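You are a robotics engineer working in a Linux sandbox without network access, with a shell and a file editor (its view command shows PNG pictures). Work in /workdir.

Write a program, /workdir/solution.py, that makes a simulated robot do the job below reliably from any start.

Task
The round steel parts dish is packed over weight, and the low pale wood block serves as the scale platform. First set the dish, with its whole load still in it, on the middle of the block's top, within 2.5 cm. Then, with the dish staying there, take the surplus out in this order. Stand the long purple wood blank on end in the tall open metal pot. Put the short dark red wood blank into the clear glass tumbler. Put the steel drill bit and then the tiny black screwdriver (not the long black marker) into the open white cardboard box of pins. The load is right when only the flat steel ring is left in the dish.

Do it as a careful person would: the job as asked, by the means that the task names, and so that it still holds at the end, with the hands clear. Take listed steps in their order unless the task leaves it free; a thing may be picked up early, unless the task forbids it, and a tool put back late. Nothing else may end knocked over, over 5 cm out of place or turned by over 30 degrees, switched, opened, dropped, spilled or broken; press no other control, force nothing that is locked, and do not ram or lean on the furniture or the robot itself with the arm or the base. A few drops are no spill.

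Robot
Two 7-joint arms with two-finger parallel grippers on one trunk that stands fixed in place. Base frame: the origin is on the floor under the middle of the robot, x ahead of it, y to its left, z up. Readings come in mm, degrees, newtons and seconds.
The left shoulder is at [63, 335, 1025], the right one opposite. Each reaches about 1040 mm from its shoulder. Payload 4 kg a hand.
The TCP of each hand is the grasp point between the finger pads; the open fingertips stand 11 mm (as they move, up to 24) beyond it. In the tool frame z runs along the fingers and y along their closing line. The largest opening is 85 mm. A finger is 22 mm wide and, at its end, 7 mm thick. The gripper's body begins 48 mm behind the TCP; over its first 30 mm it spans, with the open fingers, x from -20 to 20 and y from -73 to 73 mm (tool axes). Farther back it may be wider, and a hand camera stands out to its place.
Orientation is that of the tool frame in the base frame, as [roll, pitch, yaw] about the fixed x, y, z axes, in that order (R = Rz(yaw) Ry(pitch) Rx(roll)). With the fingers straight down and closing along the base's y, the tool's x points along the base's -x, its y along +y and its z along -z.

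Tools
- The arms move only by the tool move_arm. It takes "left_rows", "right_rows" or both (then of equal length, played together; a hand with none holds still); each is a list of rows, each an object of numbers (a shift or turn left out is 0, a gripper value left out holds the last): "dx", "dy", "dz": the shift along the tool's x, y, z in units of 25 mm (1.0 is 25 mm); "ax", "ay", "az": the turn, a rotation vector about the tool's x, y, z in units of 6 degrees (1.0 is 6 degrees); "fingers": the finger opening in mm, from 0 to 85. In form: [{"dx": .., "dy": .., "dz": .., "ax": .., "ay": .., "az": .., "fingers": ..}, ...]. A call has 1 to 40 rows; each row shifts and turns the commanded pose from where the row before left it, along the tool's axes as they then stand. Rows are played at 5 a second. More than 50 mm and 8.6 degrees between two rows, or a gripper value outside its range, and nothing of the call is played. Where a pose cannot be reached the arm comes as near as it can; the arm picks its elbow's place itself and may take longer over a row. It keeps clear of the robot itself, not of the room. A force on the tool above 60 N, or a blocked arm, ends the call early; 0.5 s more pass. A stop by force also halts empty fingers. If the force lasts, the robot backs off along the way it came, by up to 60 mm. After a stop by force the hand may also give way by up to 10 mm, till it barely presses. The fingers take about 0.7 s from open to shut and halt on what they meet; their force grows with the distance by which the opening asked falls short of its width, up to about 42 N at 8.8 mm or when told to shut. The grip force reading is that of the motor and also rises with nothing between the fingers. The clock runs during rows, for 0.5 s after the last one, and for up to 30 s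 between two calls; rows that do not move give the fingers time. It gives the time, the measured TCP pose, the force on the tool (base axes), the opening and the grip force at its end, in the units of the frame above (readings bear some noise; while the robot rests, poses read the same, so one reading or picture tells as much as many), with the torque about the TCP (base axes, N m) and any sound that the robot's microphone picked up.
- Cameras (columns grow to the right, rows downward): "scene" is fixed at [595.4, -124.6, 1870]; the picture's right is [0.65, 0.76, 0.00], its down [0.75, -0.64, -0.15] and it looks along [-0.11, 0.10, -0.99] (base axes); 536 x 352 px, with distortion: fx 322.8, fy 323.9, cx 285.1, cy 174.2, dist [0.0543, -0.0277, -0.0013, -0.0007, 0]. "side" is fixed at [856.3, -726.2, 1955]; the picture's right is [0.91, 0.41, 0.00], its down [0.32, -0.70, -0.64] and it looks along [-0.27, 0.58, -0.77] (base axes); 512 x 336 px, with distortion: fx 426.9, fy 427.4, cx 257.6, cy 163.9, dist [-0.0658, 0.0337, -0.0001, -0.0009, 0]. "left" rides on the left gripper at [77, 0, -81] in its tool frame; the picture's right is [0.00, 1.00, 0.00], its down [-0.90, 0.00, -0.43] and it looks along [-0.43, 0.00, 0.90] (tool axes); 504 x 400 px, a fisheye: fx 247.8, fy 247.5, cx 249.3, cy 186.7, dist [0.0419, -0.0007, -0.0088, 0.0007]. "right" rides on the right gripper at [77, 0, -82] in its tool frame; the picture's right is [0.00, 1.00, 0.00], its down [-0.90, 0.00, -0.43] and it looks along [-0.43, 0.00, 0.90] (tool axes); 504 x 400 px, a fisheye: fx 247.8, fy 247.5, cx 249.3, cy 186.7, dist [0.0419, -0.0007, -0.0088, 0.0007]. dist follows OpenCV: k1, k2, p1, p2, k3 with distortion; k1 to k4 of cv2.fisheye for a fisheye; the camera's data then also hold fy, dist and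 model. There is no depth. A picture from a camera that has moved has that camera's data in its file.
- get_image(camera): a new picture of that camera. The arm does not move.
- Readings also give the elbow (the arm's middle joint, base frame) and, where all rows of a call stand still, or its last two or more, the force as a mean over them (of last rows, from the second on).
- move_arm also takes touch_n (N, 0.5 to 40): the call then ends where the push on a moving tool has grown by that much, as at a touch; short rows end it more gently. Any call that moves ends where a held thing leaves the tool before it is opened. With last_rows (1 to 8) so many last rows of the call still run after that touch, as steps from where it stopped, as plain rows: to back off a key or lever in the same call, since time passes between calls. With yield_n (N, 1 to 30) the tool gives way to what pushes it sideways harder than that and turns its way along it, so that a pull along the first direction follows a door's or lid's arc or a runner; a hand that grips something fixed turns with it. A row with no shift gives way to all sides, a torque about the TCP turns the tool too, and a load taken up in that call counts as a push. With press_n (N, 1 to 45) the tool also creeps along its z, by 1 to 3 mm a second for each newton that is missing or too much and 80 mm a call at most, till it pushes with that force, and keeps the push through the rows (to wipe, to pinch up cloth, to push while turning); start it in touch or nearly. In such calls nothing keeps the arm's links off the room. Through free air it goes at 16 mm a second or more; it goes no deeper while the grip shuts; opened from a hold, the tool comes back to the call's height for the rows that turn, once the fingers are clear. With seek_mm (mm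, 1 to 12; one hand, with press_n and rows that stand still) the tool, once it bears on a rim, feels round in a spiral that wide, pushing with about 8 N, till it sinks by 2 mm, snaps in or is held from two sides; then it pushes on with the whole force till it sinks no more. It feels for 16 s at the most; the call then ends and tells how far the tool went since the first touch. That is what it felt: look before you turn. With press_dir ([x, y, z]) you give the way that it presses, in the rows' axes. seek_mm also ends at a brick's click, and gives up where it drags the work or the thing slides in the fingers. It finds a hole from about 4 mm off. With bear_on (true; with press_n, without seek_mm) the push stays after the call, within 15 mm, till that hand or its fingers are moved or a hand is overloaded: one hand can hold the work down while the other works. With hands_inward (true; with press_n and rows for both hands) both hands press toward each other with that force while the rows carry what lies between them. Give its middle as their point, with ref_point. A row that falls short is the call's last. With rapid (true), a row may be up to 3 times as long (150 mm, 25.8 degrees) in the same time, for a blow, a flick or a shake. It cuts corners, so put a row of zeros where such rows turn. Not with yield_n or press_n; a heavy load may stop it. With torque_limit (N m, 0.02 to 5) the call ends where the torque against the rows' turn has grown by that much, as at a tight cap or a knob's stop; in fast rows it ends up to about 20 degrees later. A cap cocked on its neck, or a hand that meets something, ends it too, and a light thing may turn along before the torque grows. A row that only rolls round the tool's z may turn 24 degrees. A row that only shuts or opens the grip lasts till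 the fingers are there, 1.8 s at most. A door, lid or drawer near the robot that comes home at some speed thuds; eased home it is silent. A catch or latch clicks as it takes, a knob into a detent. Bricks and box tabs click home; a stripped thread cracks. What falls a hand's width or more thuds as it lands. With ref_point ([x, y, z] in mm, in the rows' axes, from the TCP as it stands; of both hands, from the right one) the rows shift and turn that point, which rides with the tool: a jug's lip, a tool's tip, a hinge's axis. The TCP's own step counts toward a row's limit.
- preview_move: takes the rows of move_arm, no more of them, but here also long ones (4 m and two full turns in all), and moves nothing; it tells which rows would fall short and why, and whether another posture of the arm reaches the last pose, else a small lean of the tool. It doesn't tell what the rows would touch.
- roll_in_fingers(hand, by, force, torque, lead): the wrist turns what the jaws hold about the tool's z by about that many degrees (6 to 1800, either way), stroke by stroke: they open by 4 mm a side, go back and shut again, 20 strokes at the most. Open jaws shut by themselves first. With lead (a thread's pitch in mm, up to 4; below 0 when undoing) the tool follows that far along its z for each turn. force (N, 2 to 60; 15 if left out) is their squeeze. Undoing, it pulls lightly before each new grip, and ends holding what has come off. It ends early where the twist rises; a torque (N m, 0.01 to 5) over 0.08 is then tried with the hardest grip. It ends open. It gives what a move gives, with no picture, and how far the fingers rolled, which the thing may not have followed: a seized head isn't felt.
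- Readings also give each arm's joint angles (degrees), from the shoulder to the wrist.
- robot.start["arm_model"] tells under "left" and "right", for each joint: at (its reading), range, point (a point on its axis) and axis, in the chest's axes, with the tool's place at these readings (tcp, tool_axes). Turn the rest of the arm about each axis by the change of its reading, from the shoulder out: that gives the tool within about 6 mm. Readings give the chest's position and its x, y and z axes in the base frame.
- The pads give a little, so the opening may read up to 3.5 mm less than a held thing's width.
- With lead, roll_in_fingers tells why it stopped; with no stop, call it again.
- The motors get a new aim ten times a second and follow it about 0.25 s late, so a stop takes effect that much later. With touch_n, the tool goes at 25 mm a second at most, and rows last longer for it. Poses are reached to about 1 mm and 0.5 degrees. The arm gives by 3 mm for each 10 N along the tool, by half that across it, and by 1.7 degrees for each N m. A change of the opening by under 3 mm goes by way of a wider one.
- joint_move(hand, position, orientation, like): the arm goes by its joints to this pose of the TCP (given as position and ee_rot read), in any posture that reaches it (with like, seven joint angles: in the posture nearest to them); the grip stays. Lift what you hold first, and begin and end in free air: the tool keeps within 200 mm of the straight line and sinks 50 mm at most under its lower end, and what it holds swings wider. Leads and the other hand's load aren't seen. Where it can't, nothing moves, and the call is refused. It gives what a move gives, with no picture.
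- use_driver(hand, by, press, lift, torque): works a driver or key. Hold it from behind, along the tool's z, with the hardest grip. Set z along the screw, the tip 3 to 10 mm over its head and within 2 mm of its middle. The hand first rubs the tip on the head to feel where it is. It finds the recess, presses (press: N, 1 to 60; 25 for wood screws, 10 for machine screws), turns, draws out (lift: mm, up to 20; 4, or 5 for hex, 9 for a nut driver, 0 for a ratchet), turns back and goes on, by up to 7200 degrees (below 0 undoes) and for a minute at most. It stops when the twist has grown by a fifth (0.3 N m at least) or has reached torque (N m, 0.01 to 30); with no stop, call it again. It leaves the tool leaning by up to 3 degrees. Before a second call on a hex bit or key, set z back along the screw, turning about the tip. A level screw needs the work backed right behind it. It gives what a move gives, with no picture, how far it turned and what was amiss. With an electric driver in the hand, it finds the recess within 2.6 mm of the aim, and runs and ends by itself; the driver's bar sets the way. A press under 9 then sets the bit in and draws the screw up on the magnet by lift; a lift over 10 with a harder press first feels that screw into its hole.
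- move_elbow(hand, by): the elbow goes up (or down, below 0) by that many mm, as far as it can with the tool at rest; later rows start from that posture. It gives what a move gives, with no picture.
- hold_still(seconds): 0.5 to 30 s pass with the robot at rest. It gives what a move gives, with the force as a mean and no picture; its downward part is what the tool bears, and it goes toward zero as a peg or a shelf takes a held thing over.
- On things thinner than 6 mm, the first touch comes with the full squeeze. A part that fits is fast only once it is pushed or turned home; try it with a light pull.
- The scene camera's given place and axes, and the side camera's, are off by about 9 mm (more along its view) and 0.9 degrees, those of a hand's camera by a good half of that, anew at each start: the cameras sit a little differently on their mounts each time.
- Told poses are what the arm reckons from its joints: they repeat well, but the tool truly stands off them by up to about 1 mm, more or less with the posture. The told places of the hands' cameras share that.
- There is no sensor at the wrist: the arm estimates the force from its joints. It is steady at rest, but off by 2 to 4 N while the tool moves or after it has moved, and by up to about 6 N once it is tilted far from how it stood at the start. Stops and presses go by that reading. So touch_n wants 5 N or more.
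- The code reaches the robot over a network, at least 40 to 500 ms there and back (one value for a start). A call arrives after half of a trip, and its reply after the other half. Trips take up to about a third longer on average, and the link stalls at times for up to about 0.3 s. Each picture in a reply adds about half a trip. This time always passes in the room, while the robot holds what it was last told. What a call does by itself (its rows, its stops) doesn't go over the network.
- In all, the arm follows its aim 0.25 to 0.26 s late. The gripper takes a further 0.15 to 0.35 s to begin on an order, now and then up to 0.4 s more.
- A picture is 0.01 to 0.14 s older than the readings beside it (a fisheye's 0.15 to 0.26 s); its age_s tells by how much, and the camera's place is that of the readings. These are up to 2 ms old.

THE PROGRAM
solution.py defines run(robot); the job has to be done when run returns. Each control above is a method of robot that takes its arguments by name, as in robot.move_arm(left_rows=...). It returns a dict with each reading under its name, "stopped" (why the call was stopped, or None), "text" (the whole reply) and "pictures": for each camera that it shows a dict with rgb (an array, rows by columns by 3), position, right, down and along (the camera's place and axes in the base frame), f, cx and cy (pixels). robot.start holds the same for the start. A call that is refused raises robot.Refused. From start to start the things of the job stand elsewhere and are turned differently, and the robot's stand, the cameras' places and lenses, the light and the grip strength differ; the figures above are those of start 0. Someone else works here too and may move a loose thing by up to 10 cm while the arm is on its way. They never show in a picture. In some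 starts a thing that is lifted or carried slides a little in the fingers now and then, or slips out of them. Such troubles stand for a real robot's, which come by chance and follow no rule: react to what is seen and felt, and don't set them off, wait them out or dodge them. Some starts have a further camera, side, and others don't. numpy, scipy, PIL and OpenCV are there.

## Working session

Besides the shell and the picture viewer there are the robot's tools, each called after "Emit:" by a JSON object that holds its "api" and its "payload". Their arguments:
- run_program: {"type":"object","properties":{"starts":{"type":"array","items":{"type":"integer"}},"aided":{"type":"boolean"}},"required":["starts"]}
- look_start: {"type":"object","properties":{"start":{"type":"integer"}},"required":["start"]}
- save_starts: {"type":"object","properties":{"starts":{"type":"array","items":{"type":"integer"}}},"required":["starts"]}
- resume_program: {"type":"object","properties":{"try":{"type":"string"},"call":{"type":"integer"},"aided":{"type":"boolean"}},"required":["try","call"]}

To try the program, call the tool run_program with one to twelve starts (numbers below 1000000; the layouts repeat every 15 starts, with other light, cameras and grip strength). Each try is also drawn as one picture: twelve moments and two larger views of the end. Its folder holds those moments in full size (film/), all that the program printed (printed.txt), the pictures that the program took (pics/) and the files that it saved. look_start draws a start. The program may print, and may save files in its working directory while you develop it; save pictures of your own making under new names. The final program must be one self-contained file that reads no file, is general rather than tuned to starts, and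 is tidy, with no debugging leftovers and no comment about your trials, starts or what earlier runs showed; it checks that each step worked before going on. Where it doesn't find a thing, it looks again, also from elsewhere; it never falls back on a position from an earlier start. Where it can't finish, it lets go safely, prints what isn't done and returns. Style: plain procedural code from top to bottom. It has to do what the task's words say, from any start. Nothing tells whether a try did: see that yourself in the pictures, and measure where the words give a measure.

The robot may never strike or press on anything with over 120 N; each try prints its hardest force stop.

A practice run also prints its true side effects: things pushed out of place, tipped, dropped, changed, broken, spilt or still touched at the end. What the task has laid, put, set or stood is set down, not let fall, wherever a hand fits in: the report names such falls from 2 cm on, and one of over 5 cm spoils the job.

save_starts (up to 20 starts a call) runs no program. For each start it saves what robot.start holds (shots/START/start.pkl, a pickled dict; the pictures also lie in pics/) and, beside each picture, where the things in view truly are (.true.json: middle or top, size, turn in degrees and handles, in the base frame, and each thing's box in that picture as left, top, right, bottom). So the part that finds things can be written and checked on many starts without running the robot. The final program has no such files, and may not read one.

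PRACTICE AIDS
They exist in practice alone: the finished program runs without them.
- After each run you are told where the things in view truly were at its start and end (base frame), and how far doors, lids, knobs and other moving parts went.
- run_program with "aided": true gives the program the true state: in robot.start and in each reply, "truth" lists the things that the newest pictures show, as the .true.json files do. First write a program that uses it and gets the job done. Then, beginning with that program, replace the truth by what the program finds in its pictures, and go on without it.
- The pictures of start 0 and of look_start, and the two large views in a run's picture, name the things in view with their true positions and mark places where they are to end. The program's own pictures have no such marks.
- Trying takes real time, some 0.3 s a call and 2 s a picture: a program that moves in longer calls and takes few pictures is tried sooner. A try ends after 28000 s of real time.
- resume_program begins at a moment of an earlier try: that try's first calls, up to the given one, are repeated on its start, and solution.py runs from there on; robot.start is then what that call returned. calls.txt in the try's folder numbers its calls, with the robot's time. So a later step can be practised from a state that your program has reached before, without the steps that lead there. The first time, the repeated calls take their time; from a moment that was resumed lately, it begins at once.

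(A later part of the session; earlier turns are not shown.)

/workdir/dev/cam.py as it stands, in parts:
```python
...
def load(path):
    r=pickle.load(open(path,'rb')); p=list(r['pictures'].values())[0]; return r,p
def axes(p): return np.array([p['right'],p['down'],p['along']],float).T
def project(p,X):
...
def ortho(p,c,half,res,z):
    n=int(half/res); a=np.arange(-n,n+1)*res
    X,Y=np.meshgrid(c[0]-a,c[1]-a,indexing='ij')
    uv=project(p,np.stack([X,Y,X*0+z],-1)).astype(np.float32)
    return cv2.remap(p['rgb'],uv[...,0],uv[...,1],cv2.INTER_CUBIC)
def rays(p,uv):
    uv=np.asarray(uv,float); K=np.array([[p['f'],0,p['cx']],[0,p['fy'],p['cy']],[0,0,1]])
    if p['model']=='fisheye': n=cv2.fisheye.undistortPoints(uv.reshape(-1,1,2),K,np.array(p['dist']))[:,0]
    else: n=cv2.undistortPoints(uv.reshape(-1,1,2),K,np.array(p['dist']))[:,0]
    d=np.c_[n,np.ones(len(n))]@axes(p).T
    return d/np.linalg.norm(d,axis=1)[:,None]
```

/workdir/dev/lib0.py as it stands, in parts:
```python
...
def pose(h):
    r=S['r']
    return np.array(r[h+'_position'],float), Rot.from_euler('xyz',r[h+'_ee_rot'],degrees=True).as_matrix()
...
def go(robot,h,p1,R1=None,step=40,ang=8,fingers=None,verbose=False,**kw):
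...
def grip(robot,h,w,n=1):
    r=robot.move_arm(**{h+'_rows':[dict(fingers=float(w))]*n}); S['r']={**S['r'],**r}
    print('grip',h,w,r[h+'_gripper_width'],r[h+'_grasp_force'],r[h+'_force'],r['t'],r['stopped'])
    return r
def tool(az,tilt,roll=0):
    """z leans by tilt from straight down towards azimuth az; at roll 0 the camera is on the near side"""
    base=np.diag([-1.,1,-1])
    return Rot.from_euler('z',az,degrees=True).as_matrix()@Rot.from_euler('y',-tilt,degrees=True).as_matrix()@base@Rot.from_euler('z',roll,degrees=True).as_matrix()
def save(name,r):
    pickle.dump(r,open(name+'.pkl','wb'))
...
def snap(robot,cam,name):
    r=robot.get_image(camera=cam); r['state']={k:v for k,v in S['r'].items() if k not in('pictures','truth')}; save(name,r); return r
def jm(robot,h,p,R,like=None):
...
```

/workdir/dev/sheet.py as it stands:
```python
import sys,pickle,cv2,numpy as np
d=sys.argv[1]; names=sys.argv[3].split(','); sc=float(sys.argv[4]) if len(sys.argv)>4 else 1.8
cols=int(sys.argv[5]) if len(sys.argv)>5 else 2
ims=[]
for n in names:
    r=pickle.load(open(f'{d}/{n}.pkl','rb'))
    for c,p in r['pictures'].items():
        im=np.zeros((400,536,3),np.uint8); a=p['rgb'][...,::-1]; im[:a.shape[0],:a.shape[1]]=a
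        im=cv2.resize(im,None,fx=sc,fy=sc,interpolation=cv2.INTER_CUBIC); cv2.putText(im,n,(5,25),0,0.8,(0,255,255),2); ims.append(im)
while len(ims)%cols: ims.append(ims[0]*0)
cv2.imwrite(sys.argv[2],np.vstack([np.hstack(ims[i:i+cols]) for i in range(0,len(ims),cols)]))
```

View /workdir/viz/a.png

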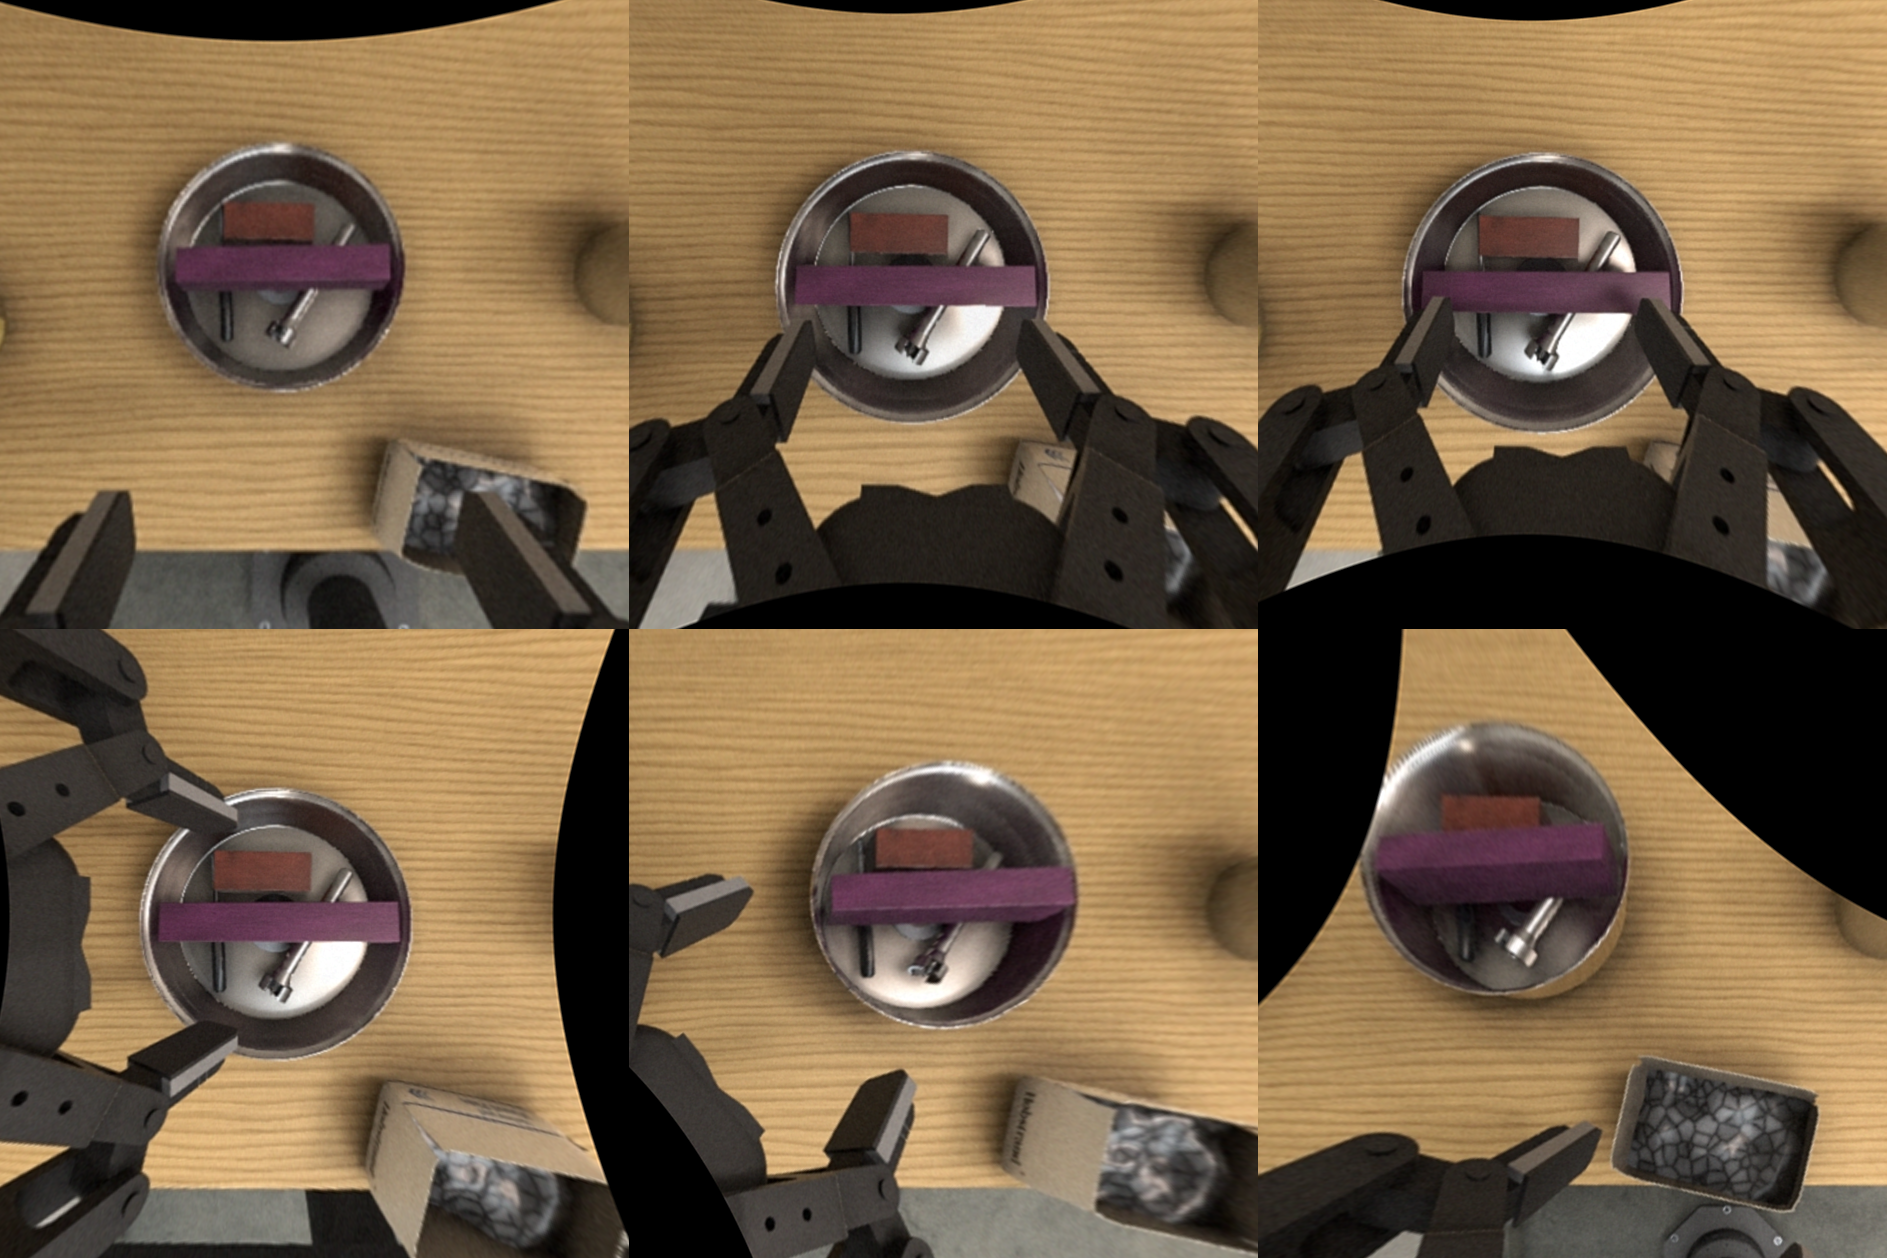

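```bash
cd /workdir; cat > dev/t2.py <<'E'
import sys,time; sys.path.insert(0,'dev')
from cam import *
from scipy.optimize import least_squares
from itertools import combinations
def adj(p,x):
    q=dict(p); A=axes(p); q['position']=p['position']+A@x[:3]; B=A@Rot.from_rotvec(np.radians(x[3:6])).as_matrix()
    q['right'],q['down'],q['along']=B.T; return q
def hit(p,uv,z):
    d=rays(p,uv); return p['position']+d*((z-p['position'][2])/d[:,2])[:,None]
def calib(P,who,c,half=330):
    X=np.zeros(13); X[12]=900
    for it,rad in enumerate((18,5,4)):
        Q=[adj(p,X[6*w:6*w+6]) for p,w in zip(P,who)]
        O=[];V=[]
        for q in Q:
            o=ortho(q,c,half,1.0,X[12]).astype(np.float32)+1
            g=np.log(o.mean(2)+5); O.append(cv2.GaussianBlur(g,(0,0),0.9)-cv2.GaussianBlur(g,(0,0),4))
            b=cv2.GaussianBlur(o,(0,0),1.5)
            V.append(cv2.erode(((b[...,0]>1.4*b[...,2])&(b[...,0]>60)).astype(np.uint8),np.ones((57,57)),borderValue=0))
        M=[]
        for i,j in combinations(range(len(P)),2):
            m=[]
            for a in range(50,2*half-50,25):
                for b in range(50,2*half-50,25):
                    if not(V[i][a,b] and V[j][a,b]): continue
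                    s=cv2.matchTemplate(O[j][a-22-rad:a+23+rad,b-22-rad:b+23+rad],O[i][a-22:a+23,b-22:b+23],cv2.TM_CCOEFF_NORMED)
                    u,v=np.unravel_index(s.argmax(),s.shape)
                    if s[u,v]<0.7 or min(u,v)==0 or max(u,v)==2*rad: continue
                    w=s[u-1:u+2,v-1:v+2]
                    g=np.array([w[2,1]-w[0,1],w[1,2]-w[1,0]])/2
                    xy=(w[2,2]+w[0,0]-w[0,2]-w[2,0])/4
                    H=-np.array([[w[2,1]+w[0,1]-2*w[1,1],xy],[xy,w[1,2]+w[1,0]-2*w[1,1]]])
                    e,E=np.linalg.eigh(H)
                    if e[0]<=1e-4: continue
                    d=np.clip(np.linalg.solve(H,g),-1,1)+[u-rad,v-rad]
                    pa=np.array([c[0]+half-a,c[1]+half-b,X[12]]); pb=pa-[d[0],d[1],0]
                    m.append((project(Q[i],pa),project(Q[j],pb),(E*np.sqrt(e/e[1])).T))
            if m: M.append((i,j,*map(np.array,zip(*m))))
        def res(x):
            Q=[adj(p,x[6*w:6*w+6]) for p,w in zip(P,who)]
            r=[np.einsum('nab,nb->na',W,(hit(Q[i],a,x[12])-hit(Q[j],b,x[12]))[:,:2]).ravel() for i,j,a,b,W in M]
            return np.concatenate(r+[x[:12]/np.tile([20,20,20,2,2,2],2),[(x[12]-900)/30]])
        s=least_squares(res,X,loss='soft_l1',f_scale=0.5); s=least_squares(res,s.x,loss='cauchy',f_scale=0.5); X=s.x
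        print(it,[(i,j,len(a)) for i,j,a,b,W in M],X.round(2),np.median(abs(res(X)[1:-13:2])))
    return X
if __name__=='__main__':
    P=[load(f'runs/003_start0/{n}.pkl')[1] for n in 'abcdeghijk']; who=[0]*6+[1]*4
    t=time.time(); X=calib(P,who,(700,0),400); print(time.time()-t)
    np.save('dev/cal0.npy',X)
E
python3 dev/t2.py
```

```text
0 [(0, 1, 77), (0, 2, 67), (0, 3, 28), (0, 4, 102), (0, 5, 50), (0, 6, 30), (0, 7, 11), (0, 8, 47), (0, 9, 37), (1, 2, 81), (1, 3, 25), (1, 4, 76), (1, 5, 9), (1, 6, 4), (1, 7, 7), (1, 8, 13), (1, 9, 16), (2, 3, 25), (2, 4, 67), (2, 5, 4), (2, 6, 1), (2, 7, 4), (2, 8, 13), (2, 9, 7), (3, 4, 65), (3, 5, 5), (3, 6, 7), (3, 7, 1), (3, 8, 30), (3, 9, 21), (4, 5, 26), (4, 6, 9), (4, 7, 8), (4, 8, 15), (4, 9, 28), (5, 6, 8), (5, 7, 2), (5, 8, 14), (5, 9, 14), (6, 7, 66), (6, 8, 48), (6, 9, 117), (7, 8, 27), (7, 9, 59), (8, 9, 121)] [-8.1700e+00 -3.0000e-02 -2.6000e+00 -3.0000e-01  2.1000e-01 -1.6000e-01
 -2.6900e+00  6.8000e-01 -2.1300e+00 -8.0000e-02  9.1000e-01  3.0000e-01
  9.0308e+02] 0.39287544821649717
1 [(0, 1, 69), (0, 2, 67), (0, 3, 23), (0, 4, 78), (0, 5, 41), (0, 6, 21), (0, 7, 9), (0, 8, 15), (0, 9, 47), (1, 2, 73), (1, 3, 19), (1, 4, 63), (1, 5, 10), (1, 6, 5), (1, 7, 8), (1, 8, 15), (1, 9, 28), (2, 3, 22), (2, 4, 58), (2, 5, 6), (2, 6, 2), (2, 7, 2), (2, 8, 9), (2, 9, 26), (3, 4, 56), (3, 5, 6), (3, 6, 4), (3, 8, 4), (3, 9, 21), (4, 5, 23), (4, 6, 6), (4, 7, 8), (4, 8, 13), (4, 9, 69), (5, 6, 3), (5, 7, 6), (5, 8, 1), (5, 9, 13), (6, 7, 53), (6, 8, 41), (6, 9, 108), (7, 8, 20), (7, 9, 57), (8, 9, 86)] [-8.7400e+00 -3.5000e-01 -1.9800e+00 -2.9000e-01  2.8000e-01 -1.1000e-01
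 -2.9000e+00  7.4000e-01 -2.1400e+00 -8.0000e-02  9.7000e-01  3.4000e-01
  9.0322e+02] 0.3668649004057029
2 [(0, 1, 67), (0, 2, 66), (0, 3, 25), (0, 4, 70), (0, 5, 40), (0, 6, 15), (0, 7, 12), (0, 8, 17), (0, 9, 42), (1, 2, 73), (1, 3, 15), (1, 4, 49), (1, 5, 9), (1, 6, 5), (1, 7, 9), (1, 8, 7), (1, 9, 28), (2, 3, 19), (2, 4, 53), (2, 5, 5), (2, 7, 2), (2, 8, 21), (2, 9, 33), (3, 4, 37), (3, 5, 5), (3, 8, 7), (3, 9, 16), (4, 5, 21), (4, 6, 9), (4, 7, 6), (4, 8, 5), (4, 9, 43), (5, 6, 3), (5, 7, 7), (5, 8, 1), (5, 9, 9), (6, 7, 50), (6, 8, 39), (6, 9, 98), (7, 8, 9), (7, 9, 55), (8, 9, 71)] [-8.9300e+00 -5.8000e-01 -2.6100e+00 -3.1000e-01  2.5000e-01 -1.3000e-01
 -3.3600e+00  5.5000e-01 -2.4900e+00 -8.0000e-02  9.7000e-01  3.5000e-01
  9.0392e+02] 0.3234178077616766
10.65617847442627
```

```bash
cd /workdir; cat > dev/t3.py <<'E'
import sys,time; sys.path.insert(0,'dev')
from cam import *
def toolcam(p,off=(0,0,0)):
    q=dict(p); q['position']=np.array([76.7,0,-81.7])+off; q['right']=np.array([0,1.,0]); q['down']=np.array([-.9028,0,-.43]); q['along']=np.array([-.43,0,.9028]); return q
ims=[]
for n,off in (('f',(0,-6.8,0)),('k',(0,5.3,0))):
    r,p=load(f'runs/003_start0/{n}.pkl'); q=toolcam(p,off)
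    S=5; im=cv2.resize((255*(p['rgb'][200:340,80:440,::-1]/255)**.6).astype(np.uint8),None,fx=S,fy=S,interpolation=cv2.INTER_CUBIC)
    for s in(-1,1):
        for a,b in [((-11,42.5,11),(-11,42.5,-26.5)),((11,42.5,11),(11,42.5,-26.5)),((-11,42.5,11),(11,42.5,11)),((11,42.5,11),(11,49.5,11)),((11,49.5,11),(11,49.5,-26.5))]:
            uv=project(q,np.linspace(a,b,10)*[1,s,1]); uv=(uv-[80,200]+.5)*S-.5
            cv2.polylines(im,[uv.round().astype(np.int32)],False,(0,255,0),1)
    ims.append(im)
cv2.imwrite('viz/a.png',np.vstack(ims))
E
python3 dev/t3.py
```

```text
(no output)
```

View /workdir/viz/a.png

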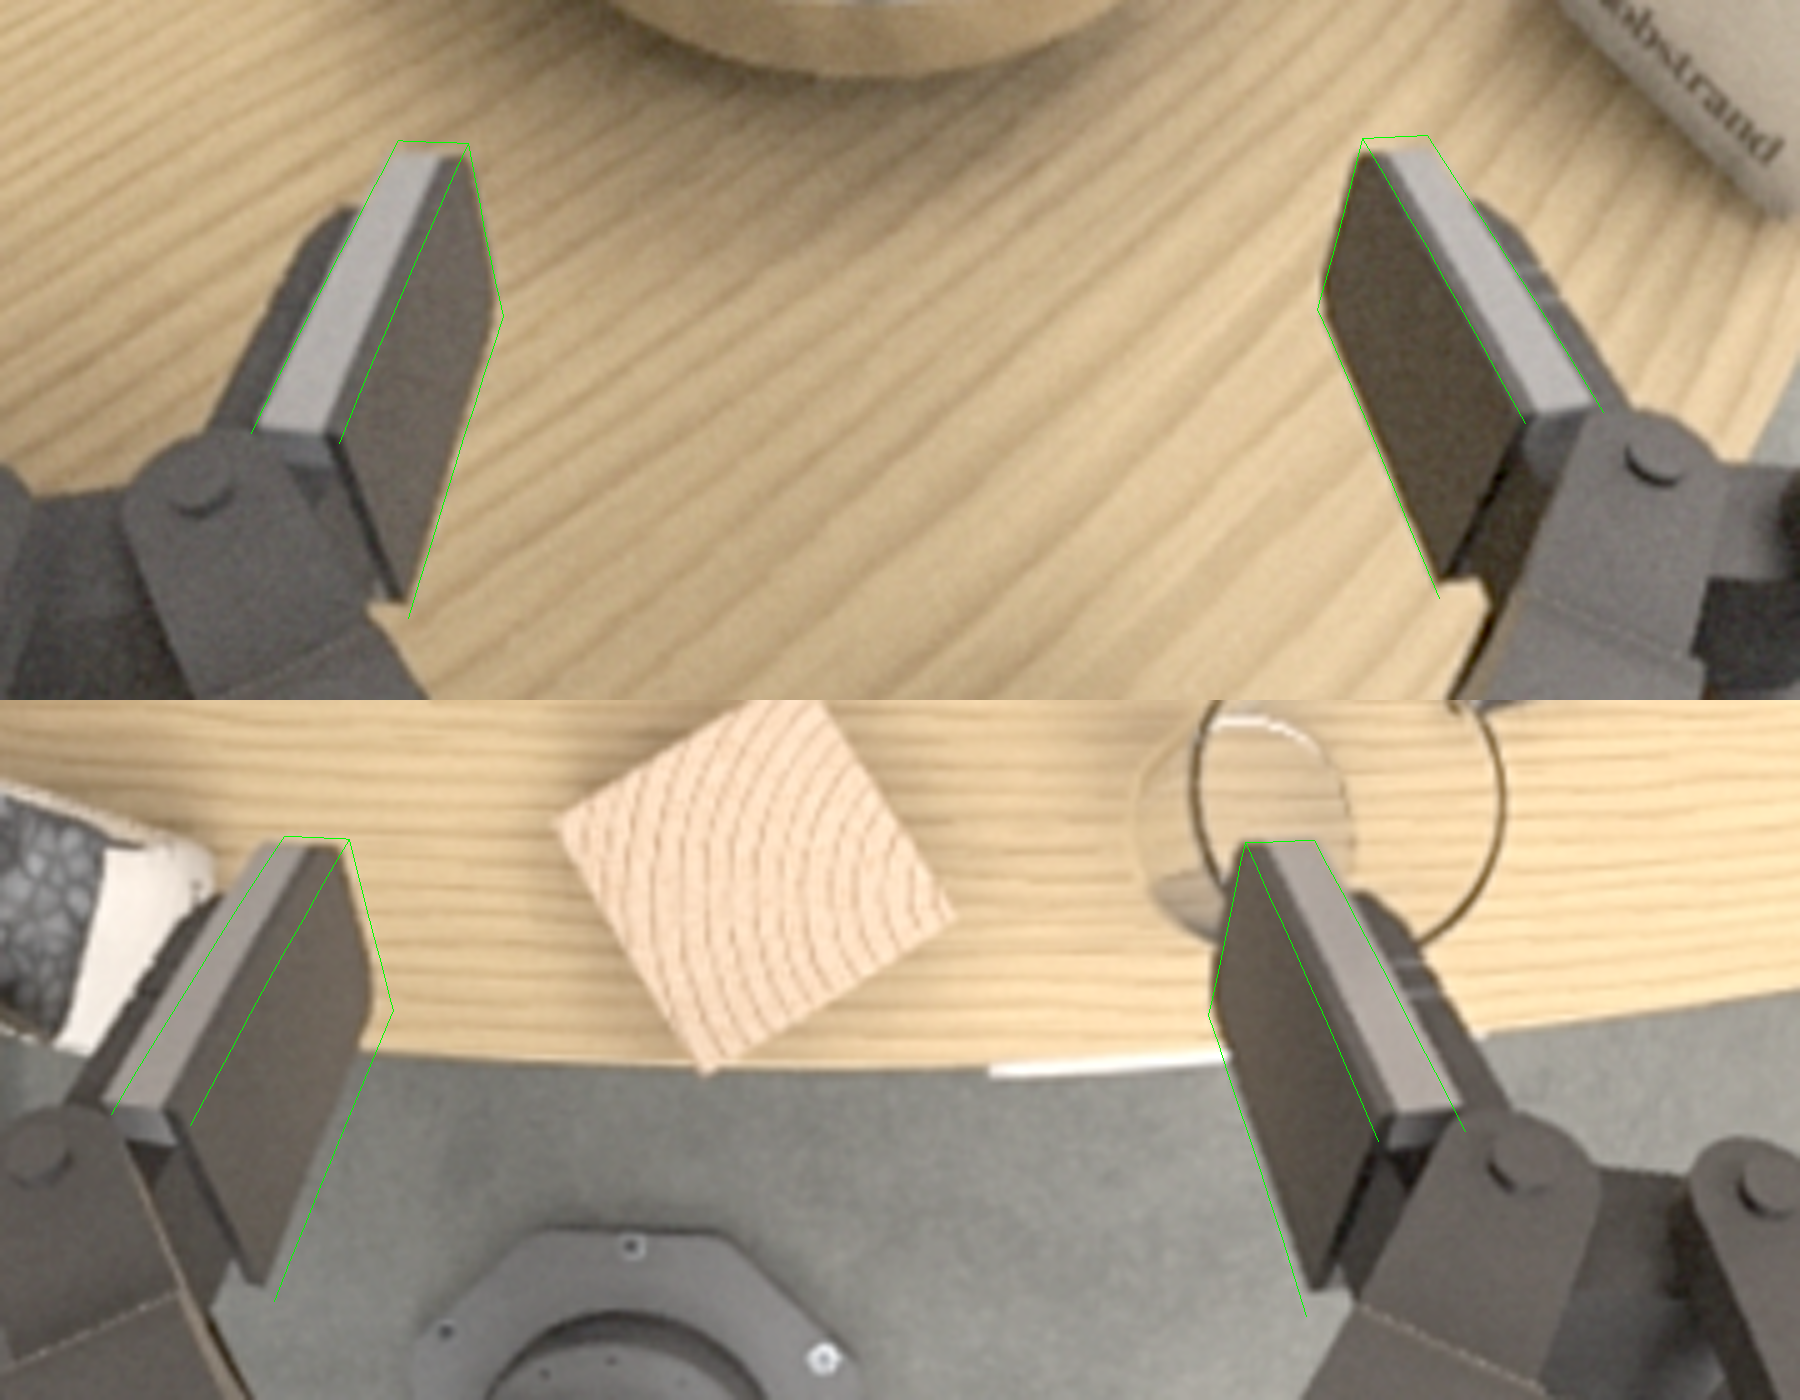

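```bash
cd /workdir; cat >> dev/lib0.py <<'E'
def hold(robot,s=0.5):
    r=robot.hold_still(seconds=s); S['r']={**S['r'],**r}; return r
def show(r,*names):
    for t in r.get('truth',[]):
        if any(n in t['name'] for n in names): print('   T',t['name'],t['centre'],t.get('yaw'),t.get('tilt'),t.get('foot_top_z'))
def u(a): return np.array([np.cos(np.radians(a)),np.sin(np.radians(a)),0])
E
cat dev/lib0.py > solution.py; cat >> solution.py <<'E'
def run(robot):
    S['r']=robot.start
    h='left'
    jm(robot,h,[520,330,1020],tool(-60,65,180),[-20,30,-20,110,0,30,0])
    h='right'
    c=np.array([662,170,0.]); az=-135
    tip=c+u(az)*63.5+[0,0,917]
    R=tool(az+180,20,90); g=tip-R[:,2]*24.5
    jm(robot,h,g+[0,0,150],R,[40,40,0,60,0,60,60]); hold(robot)
    grip(robot,h,24); snap(robot,h,'a'); 
    go(robot,h,g-R[:,2]*50,R); r=hold(robot); print(pose(h)[0]-(g-R[:,2]*50))
    go(robot,h,g,R,step=10,touch_n=8); r=hold(robot); print(pose(h)[0]-g); snap(robot,'left','b');
    r=grip(robot,h,0); r=hold(robot,1); print(r['text']); r=snap(robot,h,'c'); show(r,'dish','blank','bit','driver','plate')
    go(robot,h,g+[0,0,30],R,step=5); r=hold(robot,1); print(r['text']); r=snap(robot,'left','d'); show(r,'dish','blank','bit','driver','plate')
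    go(robot,h,g+[0,0,120],R,step=10); r=hold(robot,2); r=snap(robot,h,'e'); show(r,'dish','blank','bit','driver','plate')
    b=np.array([526,-184,0.]); az=-165
    tip=b+u(az)*63.5+[0,0,917+45]
    R=tool(az+180,20,90); g=tip-R[:,2]*24.5
    go(robot,h,g+[0,0,75],R,step=15,ang=3); r=hold(robot,1); r=snap(robot,h,'f'); show(r,'dish','blank','bit','driver','plate')
    go(robot,h,g+[0,0,12],R,step=10); r=hold(robot,1); print(r['text'])
    r=go(robot,h,g+[0,0,-8],R,step=2,touch_n=6); print(r['text']); r=hold(robot,1); r=snap(robot,h,'g'); show(r,'dish','blank','bit','driver','plate')
    grip(robot,h,24); r=hold(robot,1); show(r,'dish','blank','bit','driver','plate')
    go(robot,h,g-R[:,2]*60,R,step=10)
    go(robot,h,[490,-190,1060],tool(15,25,180),fingers=85); hold(robot); r=snap(robot,h,'h'); show(r,'dish','blank','bit','driver','plate','block')
E
```

```text
(no output)
```

Emit:
{"api": "run_program", "payload": {"starts": [0], "aided": true}}

```text
start 0: the program ran to its end; ended at 54 s after 33 calls; force stops 0; side effects: none; picture: runs/004_start0/film.png
truly, at the start (base frame, mm): steel parts dish middle [662.0, 170.0, 921.0], turned -90.0 degrees; low wood block middle [526.0, -184.0, 922.0], turned 122.0 degrees; purple wood blank middle [662.0, 169.0, 936.0], turned -90.0 degrees; tin pot middle [666.0, -72.0, 950.0], turned 108.0 degrees; red hardwood blank middle [692.0, 177.0, 924.0], turned -91.0 degrees; tumbler middle [538.0, -325.0, 946.0], turned 100.0 degrees; 20 mm Forstner bit middle [656.0, 148.0, 922.0], turned -109.0 degrees; box of panel pins middle [508.0, 47.0, 926.0], turned -102.0 degrees; mini screwdriver middle [662.0, 207.0, 918.0], turned -87.0 degrees
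truly, at the end (base frame, mm): steel parts dish middle [529.0, -185.0, 966.0], turned -125.0 degrees; low wood block middle [526.0, -184.0, 922.0], turned 122.0 degrees; purple wood blank middle [529.0, -185.0, 981.0], turned -126.0 degrees; tin pot middle [666.0, -72.0, 950.0], turned 108.0 degrees; red hardwood blank middle [558.0, -196.0, 969.0], turned -126.0 degrees; tumbler middle [538.0, -325.0, 946.0], turned 100.0 degrees; 20 mm Forstner bit middle [511.0, -199.0, 967.0], turned -144.0 degrees; box of panel pins middle [508.0, 47.0, 926.0], turned -102.0 degrees; mini screwdriver middle [549.0, -155.0, 963.0], turned -121.0 degrees; opener plate middle [528.0, -184.0, 960.0], turned -125.0 degrees; wax tin lid middle [632.0, 400.0, 931.0], turned -90.0 degrees; wax tin middle [632.0, 400.0, 916.0], turned -90.0 degrees; black marker cap middle [582.0, -424.0, 907.0], turned -167.0 degrees; cotton rag middle [645.0, 608.0, 901.0], its own corners [[532.0, 697.0, 901.0], [554.0, 501.0, 901.0], [751.0, 522.0, 901.0], [730.0, 718.0, 901.0]], 100% lying open; black marker middle [596.0, -483.0, 906.0], turned -167.0 degrees; battery charger middle [842.0, -270.0, 920.0], turned -90.0 degrees
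truly, parts that move: right finish cupboard door turns from 0 (shut) to 108 (open) degrees: 0 at the start, 0 to 0 on the way, 0 at the end; top tool unit drawer slides from 0 (shut) to 475 (open) mm: 0 at the start, 0 to 0 on the way, 0 at the end
33, -0.07, 0.42]
left_gripper_width: 85.1
left_grasp_force: 0.0
left_joint angles: [-80.6, 55.2, -75.1, 110.2, -18.8, 37.9, 96.3]
left_elbow: [106.0, 668.9, 1270.2]
right_position: [456.4, -202.9, 993.9]
right_ee_rot: [159.7, 0.1, 104.9]
right_force: [-1.3, 0.3, -2.2]
right_ft_torque: [0.11, 0.19, 0.11]
right_gripper_width: 2.9
right_grasp_force: 37.7
right_joint angles: [6.4, 5.7, -13.4, 115.0, 4.8, 39.3, 82.3]
right_elbow: [101.0, -331.0, 1444.0]
right joints allow a turn about the tool's z of: [260.0, -100.0]
chest position: [0.1, -0.1, 1024.8]
chest axes: [[1.0, 0.0, 0.0], [0.0, 1.0, 0.0], [0.0, 0.0, 1.0]]
stopped in row 4 (right hand): the force on the tool changed by as much as was asked; the commanded pose now lies on the row's line, as far along as the tool got
   T steel parts dish [529.0, -186.0, 969.0] -125.0 4 [941.0, 996.0]
   T purple wood blank [529.0, -188.0, 983.0] -125.0 81 [970.0, 997.0]
   T red hardwood blank [558.0, -198.0, 971.0] -127.0 4 [959.0, 983.0]
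   T 20 mm Forstner bit [511.0, -201.0, 968.0] -134.0 97 [950.0, 986.0]
   T mini screwdriver [550.0, -156.0, 968.0] -122.0 93 [960.0, 975.0]
   T opener plate [528.0, -186.0, 963.0] -126.0 4 [960.0, 965.0]
grip right 24 24.0 0.0 [0.4, 0.2, -0.9] 46.7 None
   T steel parts dish [529.0, -185.0, 966.0] -125.0 0 [945.0, 987.0]
   T purple wood blank [529.0, -185.0, 981.0] -126.0 84 [965.0, 997.0]
   T red hardwood blank [558.0, -196.0, 969.0] -126.0 0 [959.0, 980.0]
   T 20 mm Forstner bit [511.0, -199.0, 967.0] -144.0 94 [951.0, 982.0]
   T mini screwdriver [549.0, -155.0, 963.0] -121.0 91 [957.0, 969.0]
   T opener plate [528.0, -184.0, 960.0] -125.0 0 [959.0, 961.0]
go right [ 437. -208. 1041.] err [-0.8  0.7 -0.5] 0.2 stopped None t 50.1 pics [] F [-0.6, -0.3, -1.4] [0.38, -0.08, 0.04] w 24.0 0.0 [5.4, -0.1, -13.4, 111.3, 1.6, 48.7, 85.2]
go right [ 490. -190. 1060.] err [ 0.2 -0.3 -0.2] 0.2 stopped None t 53.1 pics [] F [0.0, 1.0, -1.0] [0.0, -0.2, -0.03] w 85.1 0.1 [9.0, 3.8, -10.7, 105.7, 3.6, 45.7, -6.2]
   T steel parts dish [529.0, -185.0, 966.0] -125.0 0 [945.0, 987.0]
   T low wood block [526.0, -184.0, 922.0] 122.0 0 [900.0, 945.0]
   T purple wood blank [529.0, -185.0, 981.0] -126.0 84 [965.0, 997.0]
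   T red hardwood blank [558.0, -196.0, 969.0] -126.0 0 [959.0, 980.0]
   T 20 mm Forstner bit [511.0, -199.0, 967.0] -144.0 94 [951.0, 982.0]
   T mini screwdriver [549.0, -155.0, 963.0] -121.0 91 [957.0, 969.0]
   T opener plate [528.0, -184.0, 960.0] -125.0 0 [959.0, 961.0]
```

```bash
cd /workdir; d=$(ls -d runs/* | tail -1); grep -v '^left\|^chest' $d/printed.txt | cut -c1-260; python3 dev/sheet.py $d viz/a.png a,b,c,d,e,f,g,h,h 1.2 3
```

```text
jm left [ 520  330 1020] err [-0.3 -0.1 -0.2] 0.2 None 5.8 [-80.6, 55.2, -75.2, 110.3, -18.9, 37.8, 96.3] [106.0, 668.9, 1270.2]
jm right [ 611.  119. 1090.] err [-0.1 -0.1 -0.9] 0.4 None 9.3 [32.9, 46.1, -18.5, 34.0, 13.0, 81.3, 92.0] [316.0, -171.0, 1317.8]
grip right 24 24.4 0.1 [0.2, 0.6, -0.7] 12.2 None
go right [599. 107. 987.] err [-0.3 -0.1 -0. ] 0.4 stopped None t 13.7 pics [] F [0.6, 1.1, -0.4] [-0.04, 0.05, 0.0] w 24.4 0.0 [29.1, 43.2, -19.2, 59.0, 13.1, 59.5, 89.6]
[-0.18128458  0.11871542  0.29289975]
go right [611. 119. 940.] err [ 0.5  0.2 -0.6] 0.3 stopped None t 17.5 pics [] F [-1.6, -0.8, -0.8] [0.19, -0.2, 0.17] w 24.4 0.0 [30.4, 47.7, -17.9, 59.0, 14.5, 55.3, 88.3]
[ 0.52647729  0.22647729 -0.22246921]
grip right 0 4.0 38.5 [-1.4, 1.4, -1.3] 20.2 None
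t: 21.8
right_position: [611.1, 120.4, 939.6]
right_ee_rot: [160.1, 0.3, 135.1]
right_force: [-1.7, 1.9, -1.6]
right_mean force: [-1.7, 1.87, -1.4]
right_ft_torque: [0.03, -0.2, 0.27]
right_gripper_width: 4.0
right_grasp_force: 39.1
right_joint angles: [30.4, 47.7, -18.0, 58.9, 14.5, 55.4, 88.5]
right_elbow: [330.1, -178.0, 1309.1]
   T steel parts dish [664.0, 169.0, 921.0] -92.0 0 [900.0, 942.0]
   T purple wood blank [664.0, 169.0, 936.0] -92.0 84 [920.0, 952.0]
   T red hardwood blank [695.0, 175.0, 925.0] -94.0 0 [914.0, 935.0]
   T 20 mm Forstner bit [657.0, 148.0, 922.0] -111.0 94 [906.0, 937.0]
   T mini screwdriver [666.0, 206.0, 918.0] -90.0 91 [913.0, 924.0]
   T opener plate [663.0, 169.0, 915.0] -93.0 0 [914.0, 916.0]
go right [611. 119. 970.] err [-0.3 -1.3  0.2] 0.4 stopped None t 24.0 pics [] F [-0.3, 1.4, -6.8] [-0.23, 0.16, -0.12] w 4.4 38.7 [30.3, 46.5, -18.5, 55.6, 14.0, 60.1, 88.9]
t: 25.6
right_position: [611.1, 118.0, 970.0]
right_ee_rot: [160.3, 0.1, 134.8]
right_force: [-0.3, 1.3, -6.3]
right_mean force: [-0.41, 1.34, -6.43]
right_ft_torque: [-0.28, 0.16, -0.13]
right_gripper_width: 4.4
right_grasp_force: 39.1
right_joint angles: [30.3, 46.5, -18.5, 55.6, 14.0, 60.0, 88.9]
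right_elbow: [325.0, -180.9, 1315.9]
   T steel parts dish [664.0, 166.0, 950.0] -93.0 1 [928.0, 973.0]
   T purple wood blank [665.0, 166.0, 965.0] -93.0 83 [949.0, 981.0]
   T red hardwood blank [695.0, 172.0, 953.0] -95.0 1 [942.0, 964.0]
   T 20 mm Forstner bit [657.0, 145.0, 951.0] -108.0 94 [935.0, 967.0]
   T mini screwdriver [666.0, 203.0, 947.0] -91.0 92 [941.0, 954.0]
   T opener plate [664.0, 166.0, 944.0] -94.0 1 [943.0, 946.0]
go right [ 611.  119. 1060.] err [-0.7 -0.2 -0.5] 0.2 stopped None t 28.4 pics [] F [-0.7, -0.2, -6.6] [0.06, 0.2, 0.07] w 3.3 37.7 [31.6, 45.0, -19.2, 41.9, 13.3, 74.4, 90.5]
   T steel parts dish [664.0, 168.0, 1038.0] -95.0 3 [1011.0, 1065.0]
   T purple wood blank [665.0, 167.0, 1053.0] -95.0 81 [1039.0, 1067.0]
   T red hardwood blank [696.0, 172.0, 1040.0] -97.0 3 [1028.0, 1052.0]
   T 20 mm Forstner bit [656.0, 146.0, 1038.0] -103.0 97 [1020.0, 1056.0]
   T mini screwdriver [668.0, 204.0, 1036.0] -92.0 93 [1028.0, 1044.0]
   T opener plate [664.0, 168.0, 1032.0] -96.0 3 [1029.0, 1034.0]
go right [ 457. -203. 1060.] err [ 0.7 -0.1 -0.9] 0.4 stopped None t 36.6 pics [] F [-0.6, 1.6, -5.4] [-0.06, 0.1, -0.1] w 2.9 37.1 [5.4, 1.9, -13.1, 105.9, 1.6, 52.0, 85.7]
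   T steel parts dish [530.0, -185.0, 1033.0] -125.0 4 [1004.0, 1061.0]
   T purple wood blank [530.0, -187.0, 1048.0] -125.0 80 [1034.0, 1061.0]
   T red hardwood blank [559.0, -197.0, 1035.0] -127.0 4 [1022.0, 1047.0]
   T 20 mm Forstner bit [512.0, -200.0, 1033.0] -131.0 98 [1014.0, 1051.0]
   T mini screwdriver [551.0, -155.0, 1032.0] -122.0 94 [1023.0, 1040.0]
   T opener plate [529.0, -185.0, 1027.0] -126.0 4 [1024.0, 1030.0]
go right [ 457. -203.  997.] err [ 0.   0.1 -0. ] 0.2 stopped None t 40.6 pics [] F [0.0, 0.1, -4.8] [0.14, 0.28, -0.08] w 2.9 37.3 [6.3, 5.8, -13.4, 114.1, 4.4, 40.6, 82.8]
t: 42.2
right_position: [456.6, -202.6, 997.0]
right_ee_rot: [160.2, 0.1, 105.0]
right_force: [0.0, -0.2, -4.7]
right_mean force: [-0.04, -0.02, -4.68]
right_ft_torque: [0.17, 0.25, -0.01]
right_gripper_width: 2.9
right_grasp_force: 37.2
right_joint angles: [6.3, 5.8, -13.4, 114.1, 4.4, 40.6, 82.8]
right_elbow: [101.0, -331.0, 1444.0]
go right [ 457. -203.  977.] err [-0.2 -0.3 16.9] 0.3 stopped stopped in row 4 (right hand): the force on the tool changed by as much as was asked; the commanded pose now lies on the row's line, as far along as the tool got t 43.7 pics [] F [-1.3, 0.3, -2.2] [
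t: 43.7
right_position: [456.4, -202.9, 993.9]
right_ee_rot: [159.7, 0.1, 104.9]
right_force: [-1.3, 0.3, -2.2]
right_ft_torque: [0.11, 0.19, 0.11]
right_gripper_width: 2.9
right_grasp_force: 37.7
right_joint angles: [6.4, 5.7, -13.4, 115.0, 4.8, 39.3, 82.3]
right_elbow: [101.0, -331.0, 1444.0]
right joints allow a turn about the tool's z of: [260.0, -100.0]
stopped in row 4 (right hand): the force on the tool changed by as much as was asked; the commanded pose now lies on the row's line, as far along as the tool got
   T steel parts dish [529.0, -186.0, 969.0] -125.0 4 [941.0, 996.0]
   T purple wood blank [529.0, -188.0, 983.0] -125.0 81 [970.0, 997.0]
   T red hardwood blank [558.0, -198.0, 971.0] -127.0 4 [959.0, 983.0]
   T 20 mm Forstner bit [511.0, -201.0, 968.0] -134.0 97 [950.0, 986.0]
   T mini screwdriver [550.0, -156.0, 968.0] -122.0 93 [960.0, 975.0]
   T opener plate [528.0, -186.0, 963.0] -126.0 4 [960.0, 965.0]
grip right 24 24.0 0.0 [0.4, 0.2, -0.9] 46.7 None
   T steel parts dish [529.0, -185.0, 966.0] -125.0 0 [945.0, 987.0]
   T purple wood blank [529.0, -185.0, 981.0] -126.0 84 [965.0, 997.0]
   T red hardwood blank [558.0, -196.0, 969.0] -126.0 0 [959.0, 980.0]
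   T 20 mm Forstner bit [511.0, -199.0, 967.0] -144.0 94 [951.0, 982.0]
   T mini screwdriver [549.0, -155.0, 963.0] -121.0 91 [957.0, 969.0]
   T opener plate [528.0, -184.0, 960.0] -125.0 0 [959.0, 961.0]
go right [ 437. -208. 1041.] err [-0.8  0.7 -0.5] 0.2 stopped None t 50.1 pics [] F [-0.6, -0.3, -1.4] [0.38, -0.08, 0.04] w 24.0 0.0 [5.4, -0.1, -13.4, 111.3, 1.6, 48.7, 85.2]
go right [ 490. -190. 1060.] err [ 0.2 -0.3 -0.2] 0.2 stopped None t 53.1 pics [] F [0.0, 1.0, -1.0] [0.0, -0.2, -0.03] w 85.1 0.1 [9.0, 3.8, -10.7, 105.7, 3.6, 45.7, -6.2]
   T steel parts dish [529.0, -185.0, 966.0] -125.0 0 [945.0, 987.0]
   T low wood block [526.0, -184.0, 922.0] 122.0 0 [900.0, 945.0]
   T purple wood blank [529.0, -185.0, 981.0] -126.0 84 [965.0, 997.0]
   T red hardwood blank [558.0, -196.0, 969.0] -126.0 0 [959.0, 980.0]
   T 20 mm Forstner bit [511.0, -199.0, 967.0] -144.0 94 [951.0, 982.0]
   T mini screwdriver [549.0, -155.0, 963.0] -121.0 91 [957.0, 969.0]
   T opener plate [528.0, -184.0, 960.0] -125.0 0 [959.0, 961.0]
```

View /workdir/viz/a.png

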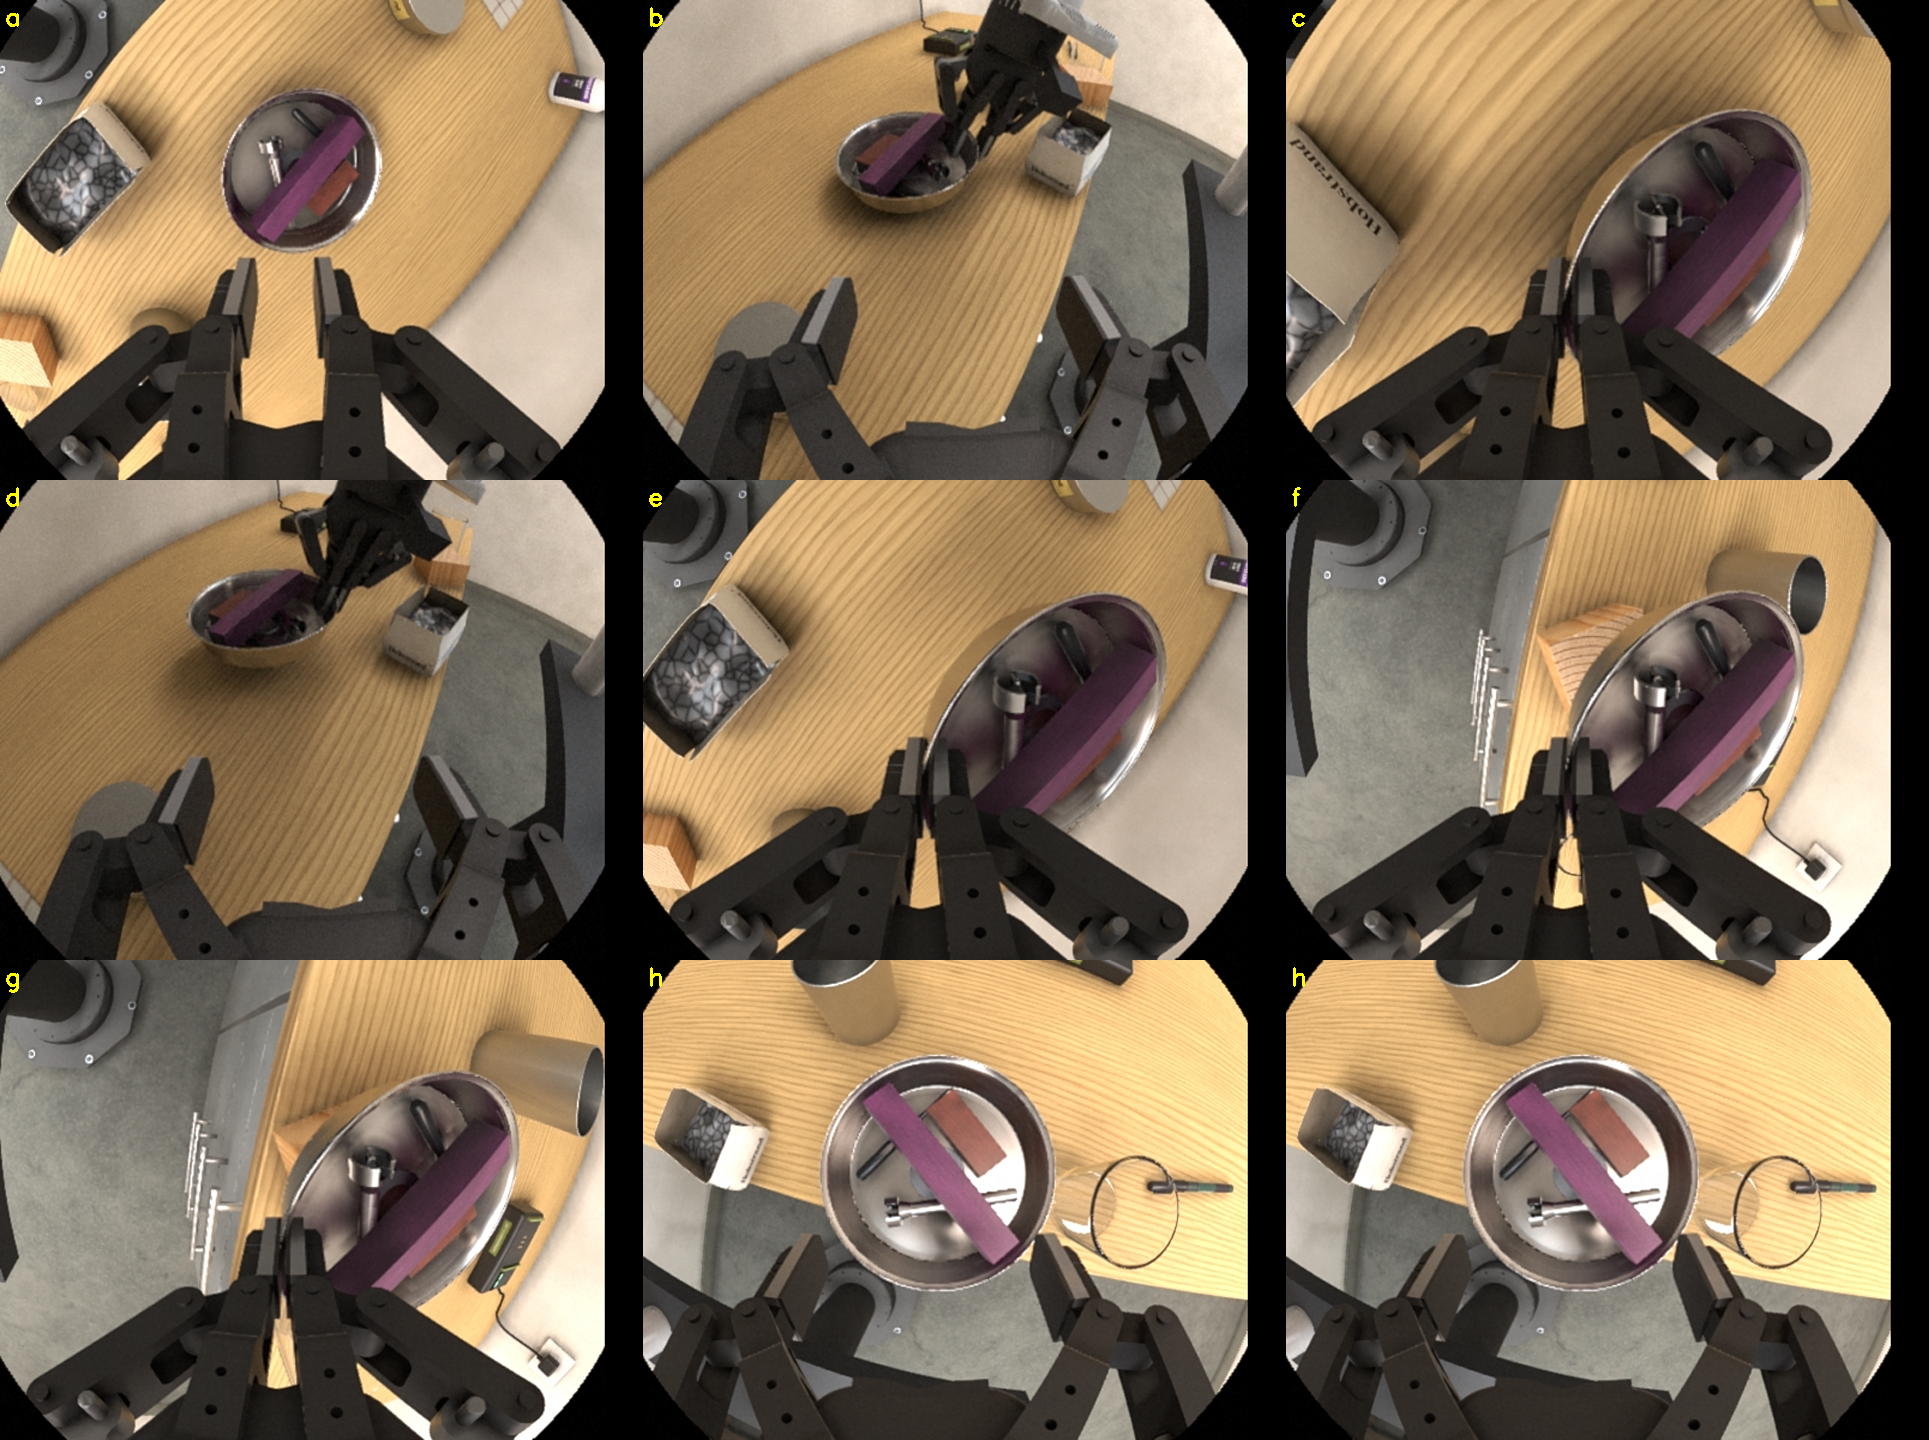

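```bash
cd /workdir; cat > dev/t4.py <<'E'
import sys,time; sys.path.insert(0,'dev')
from cam import *
from t2 import adj
r,p=load('runs/004_start0/h.pkl'); p=adj(p,np.array([5.6,-.3,-1.5,0,0,0]))
ims=[]
for z in (964,987):
    o=ortho(p,(529,-185),90,0.2,z)[...,::-1].copy()
    for k in range(-80,81,20):
        cv2.line(o,(450+5*k,0),(450+5*k,900),(0,255,0),1); cv2.line(o,(0,450+5*k),(900,450+5*k),(0,255,0),1)
    cv2.circle(o,(450,450),74*5,(0,255,255),1); cv2.circle(o,(450,450),62*5,(0,255,255),1)
    ims.append(o)
cv2.imwrite('viz/a.png',np.hstack(ims))
E
python3 dev/t4.py
```

```text
(no output)
```

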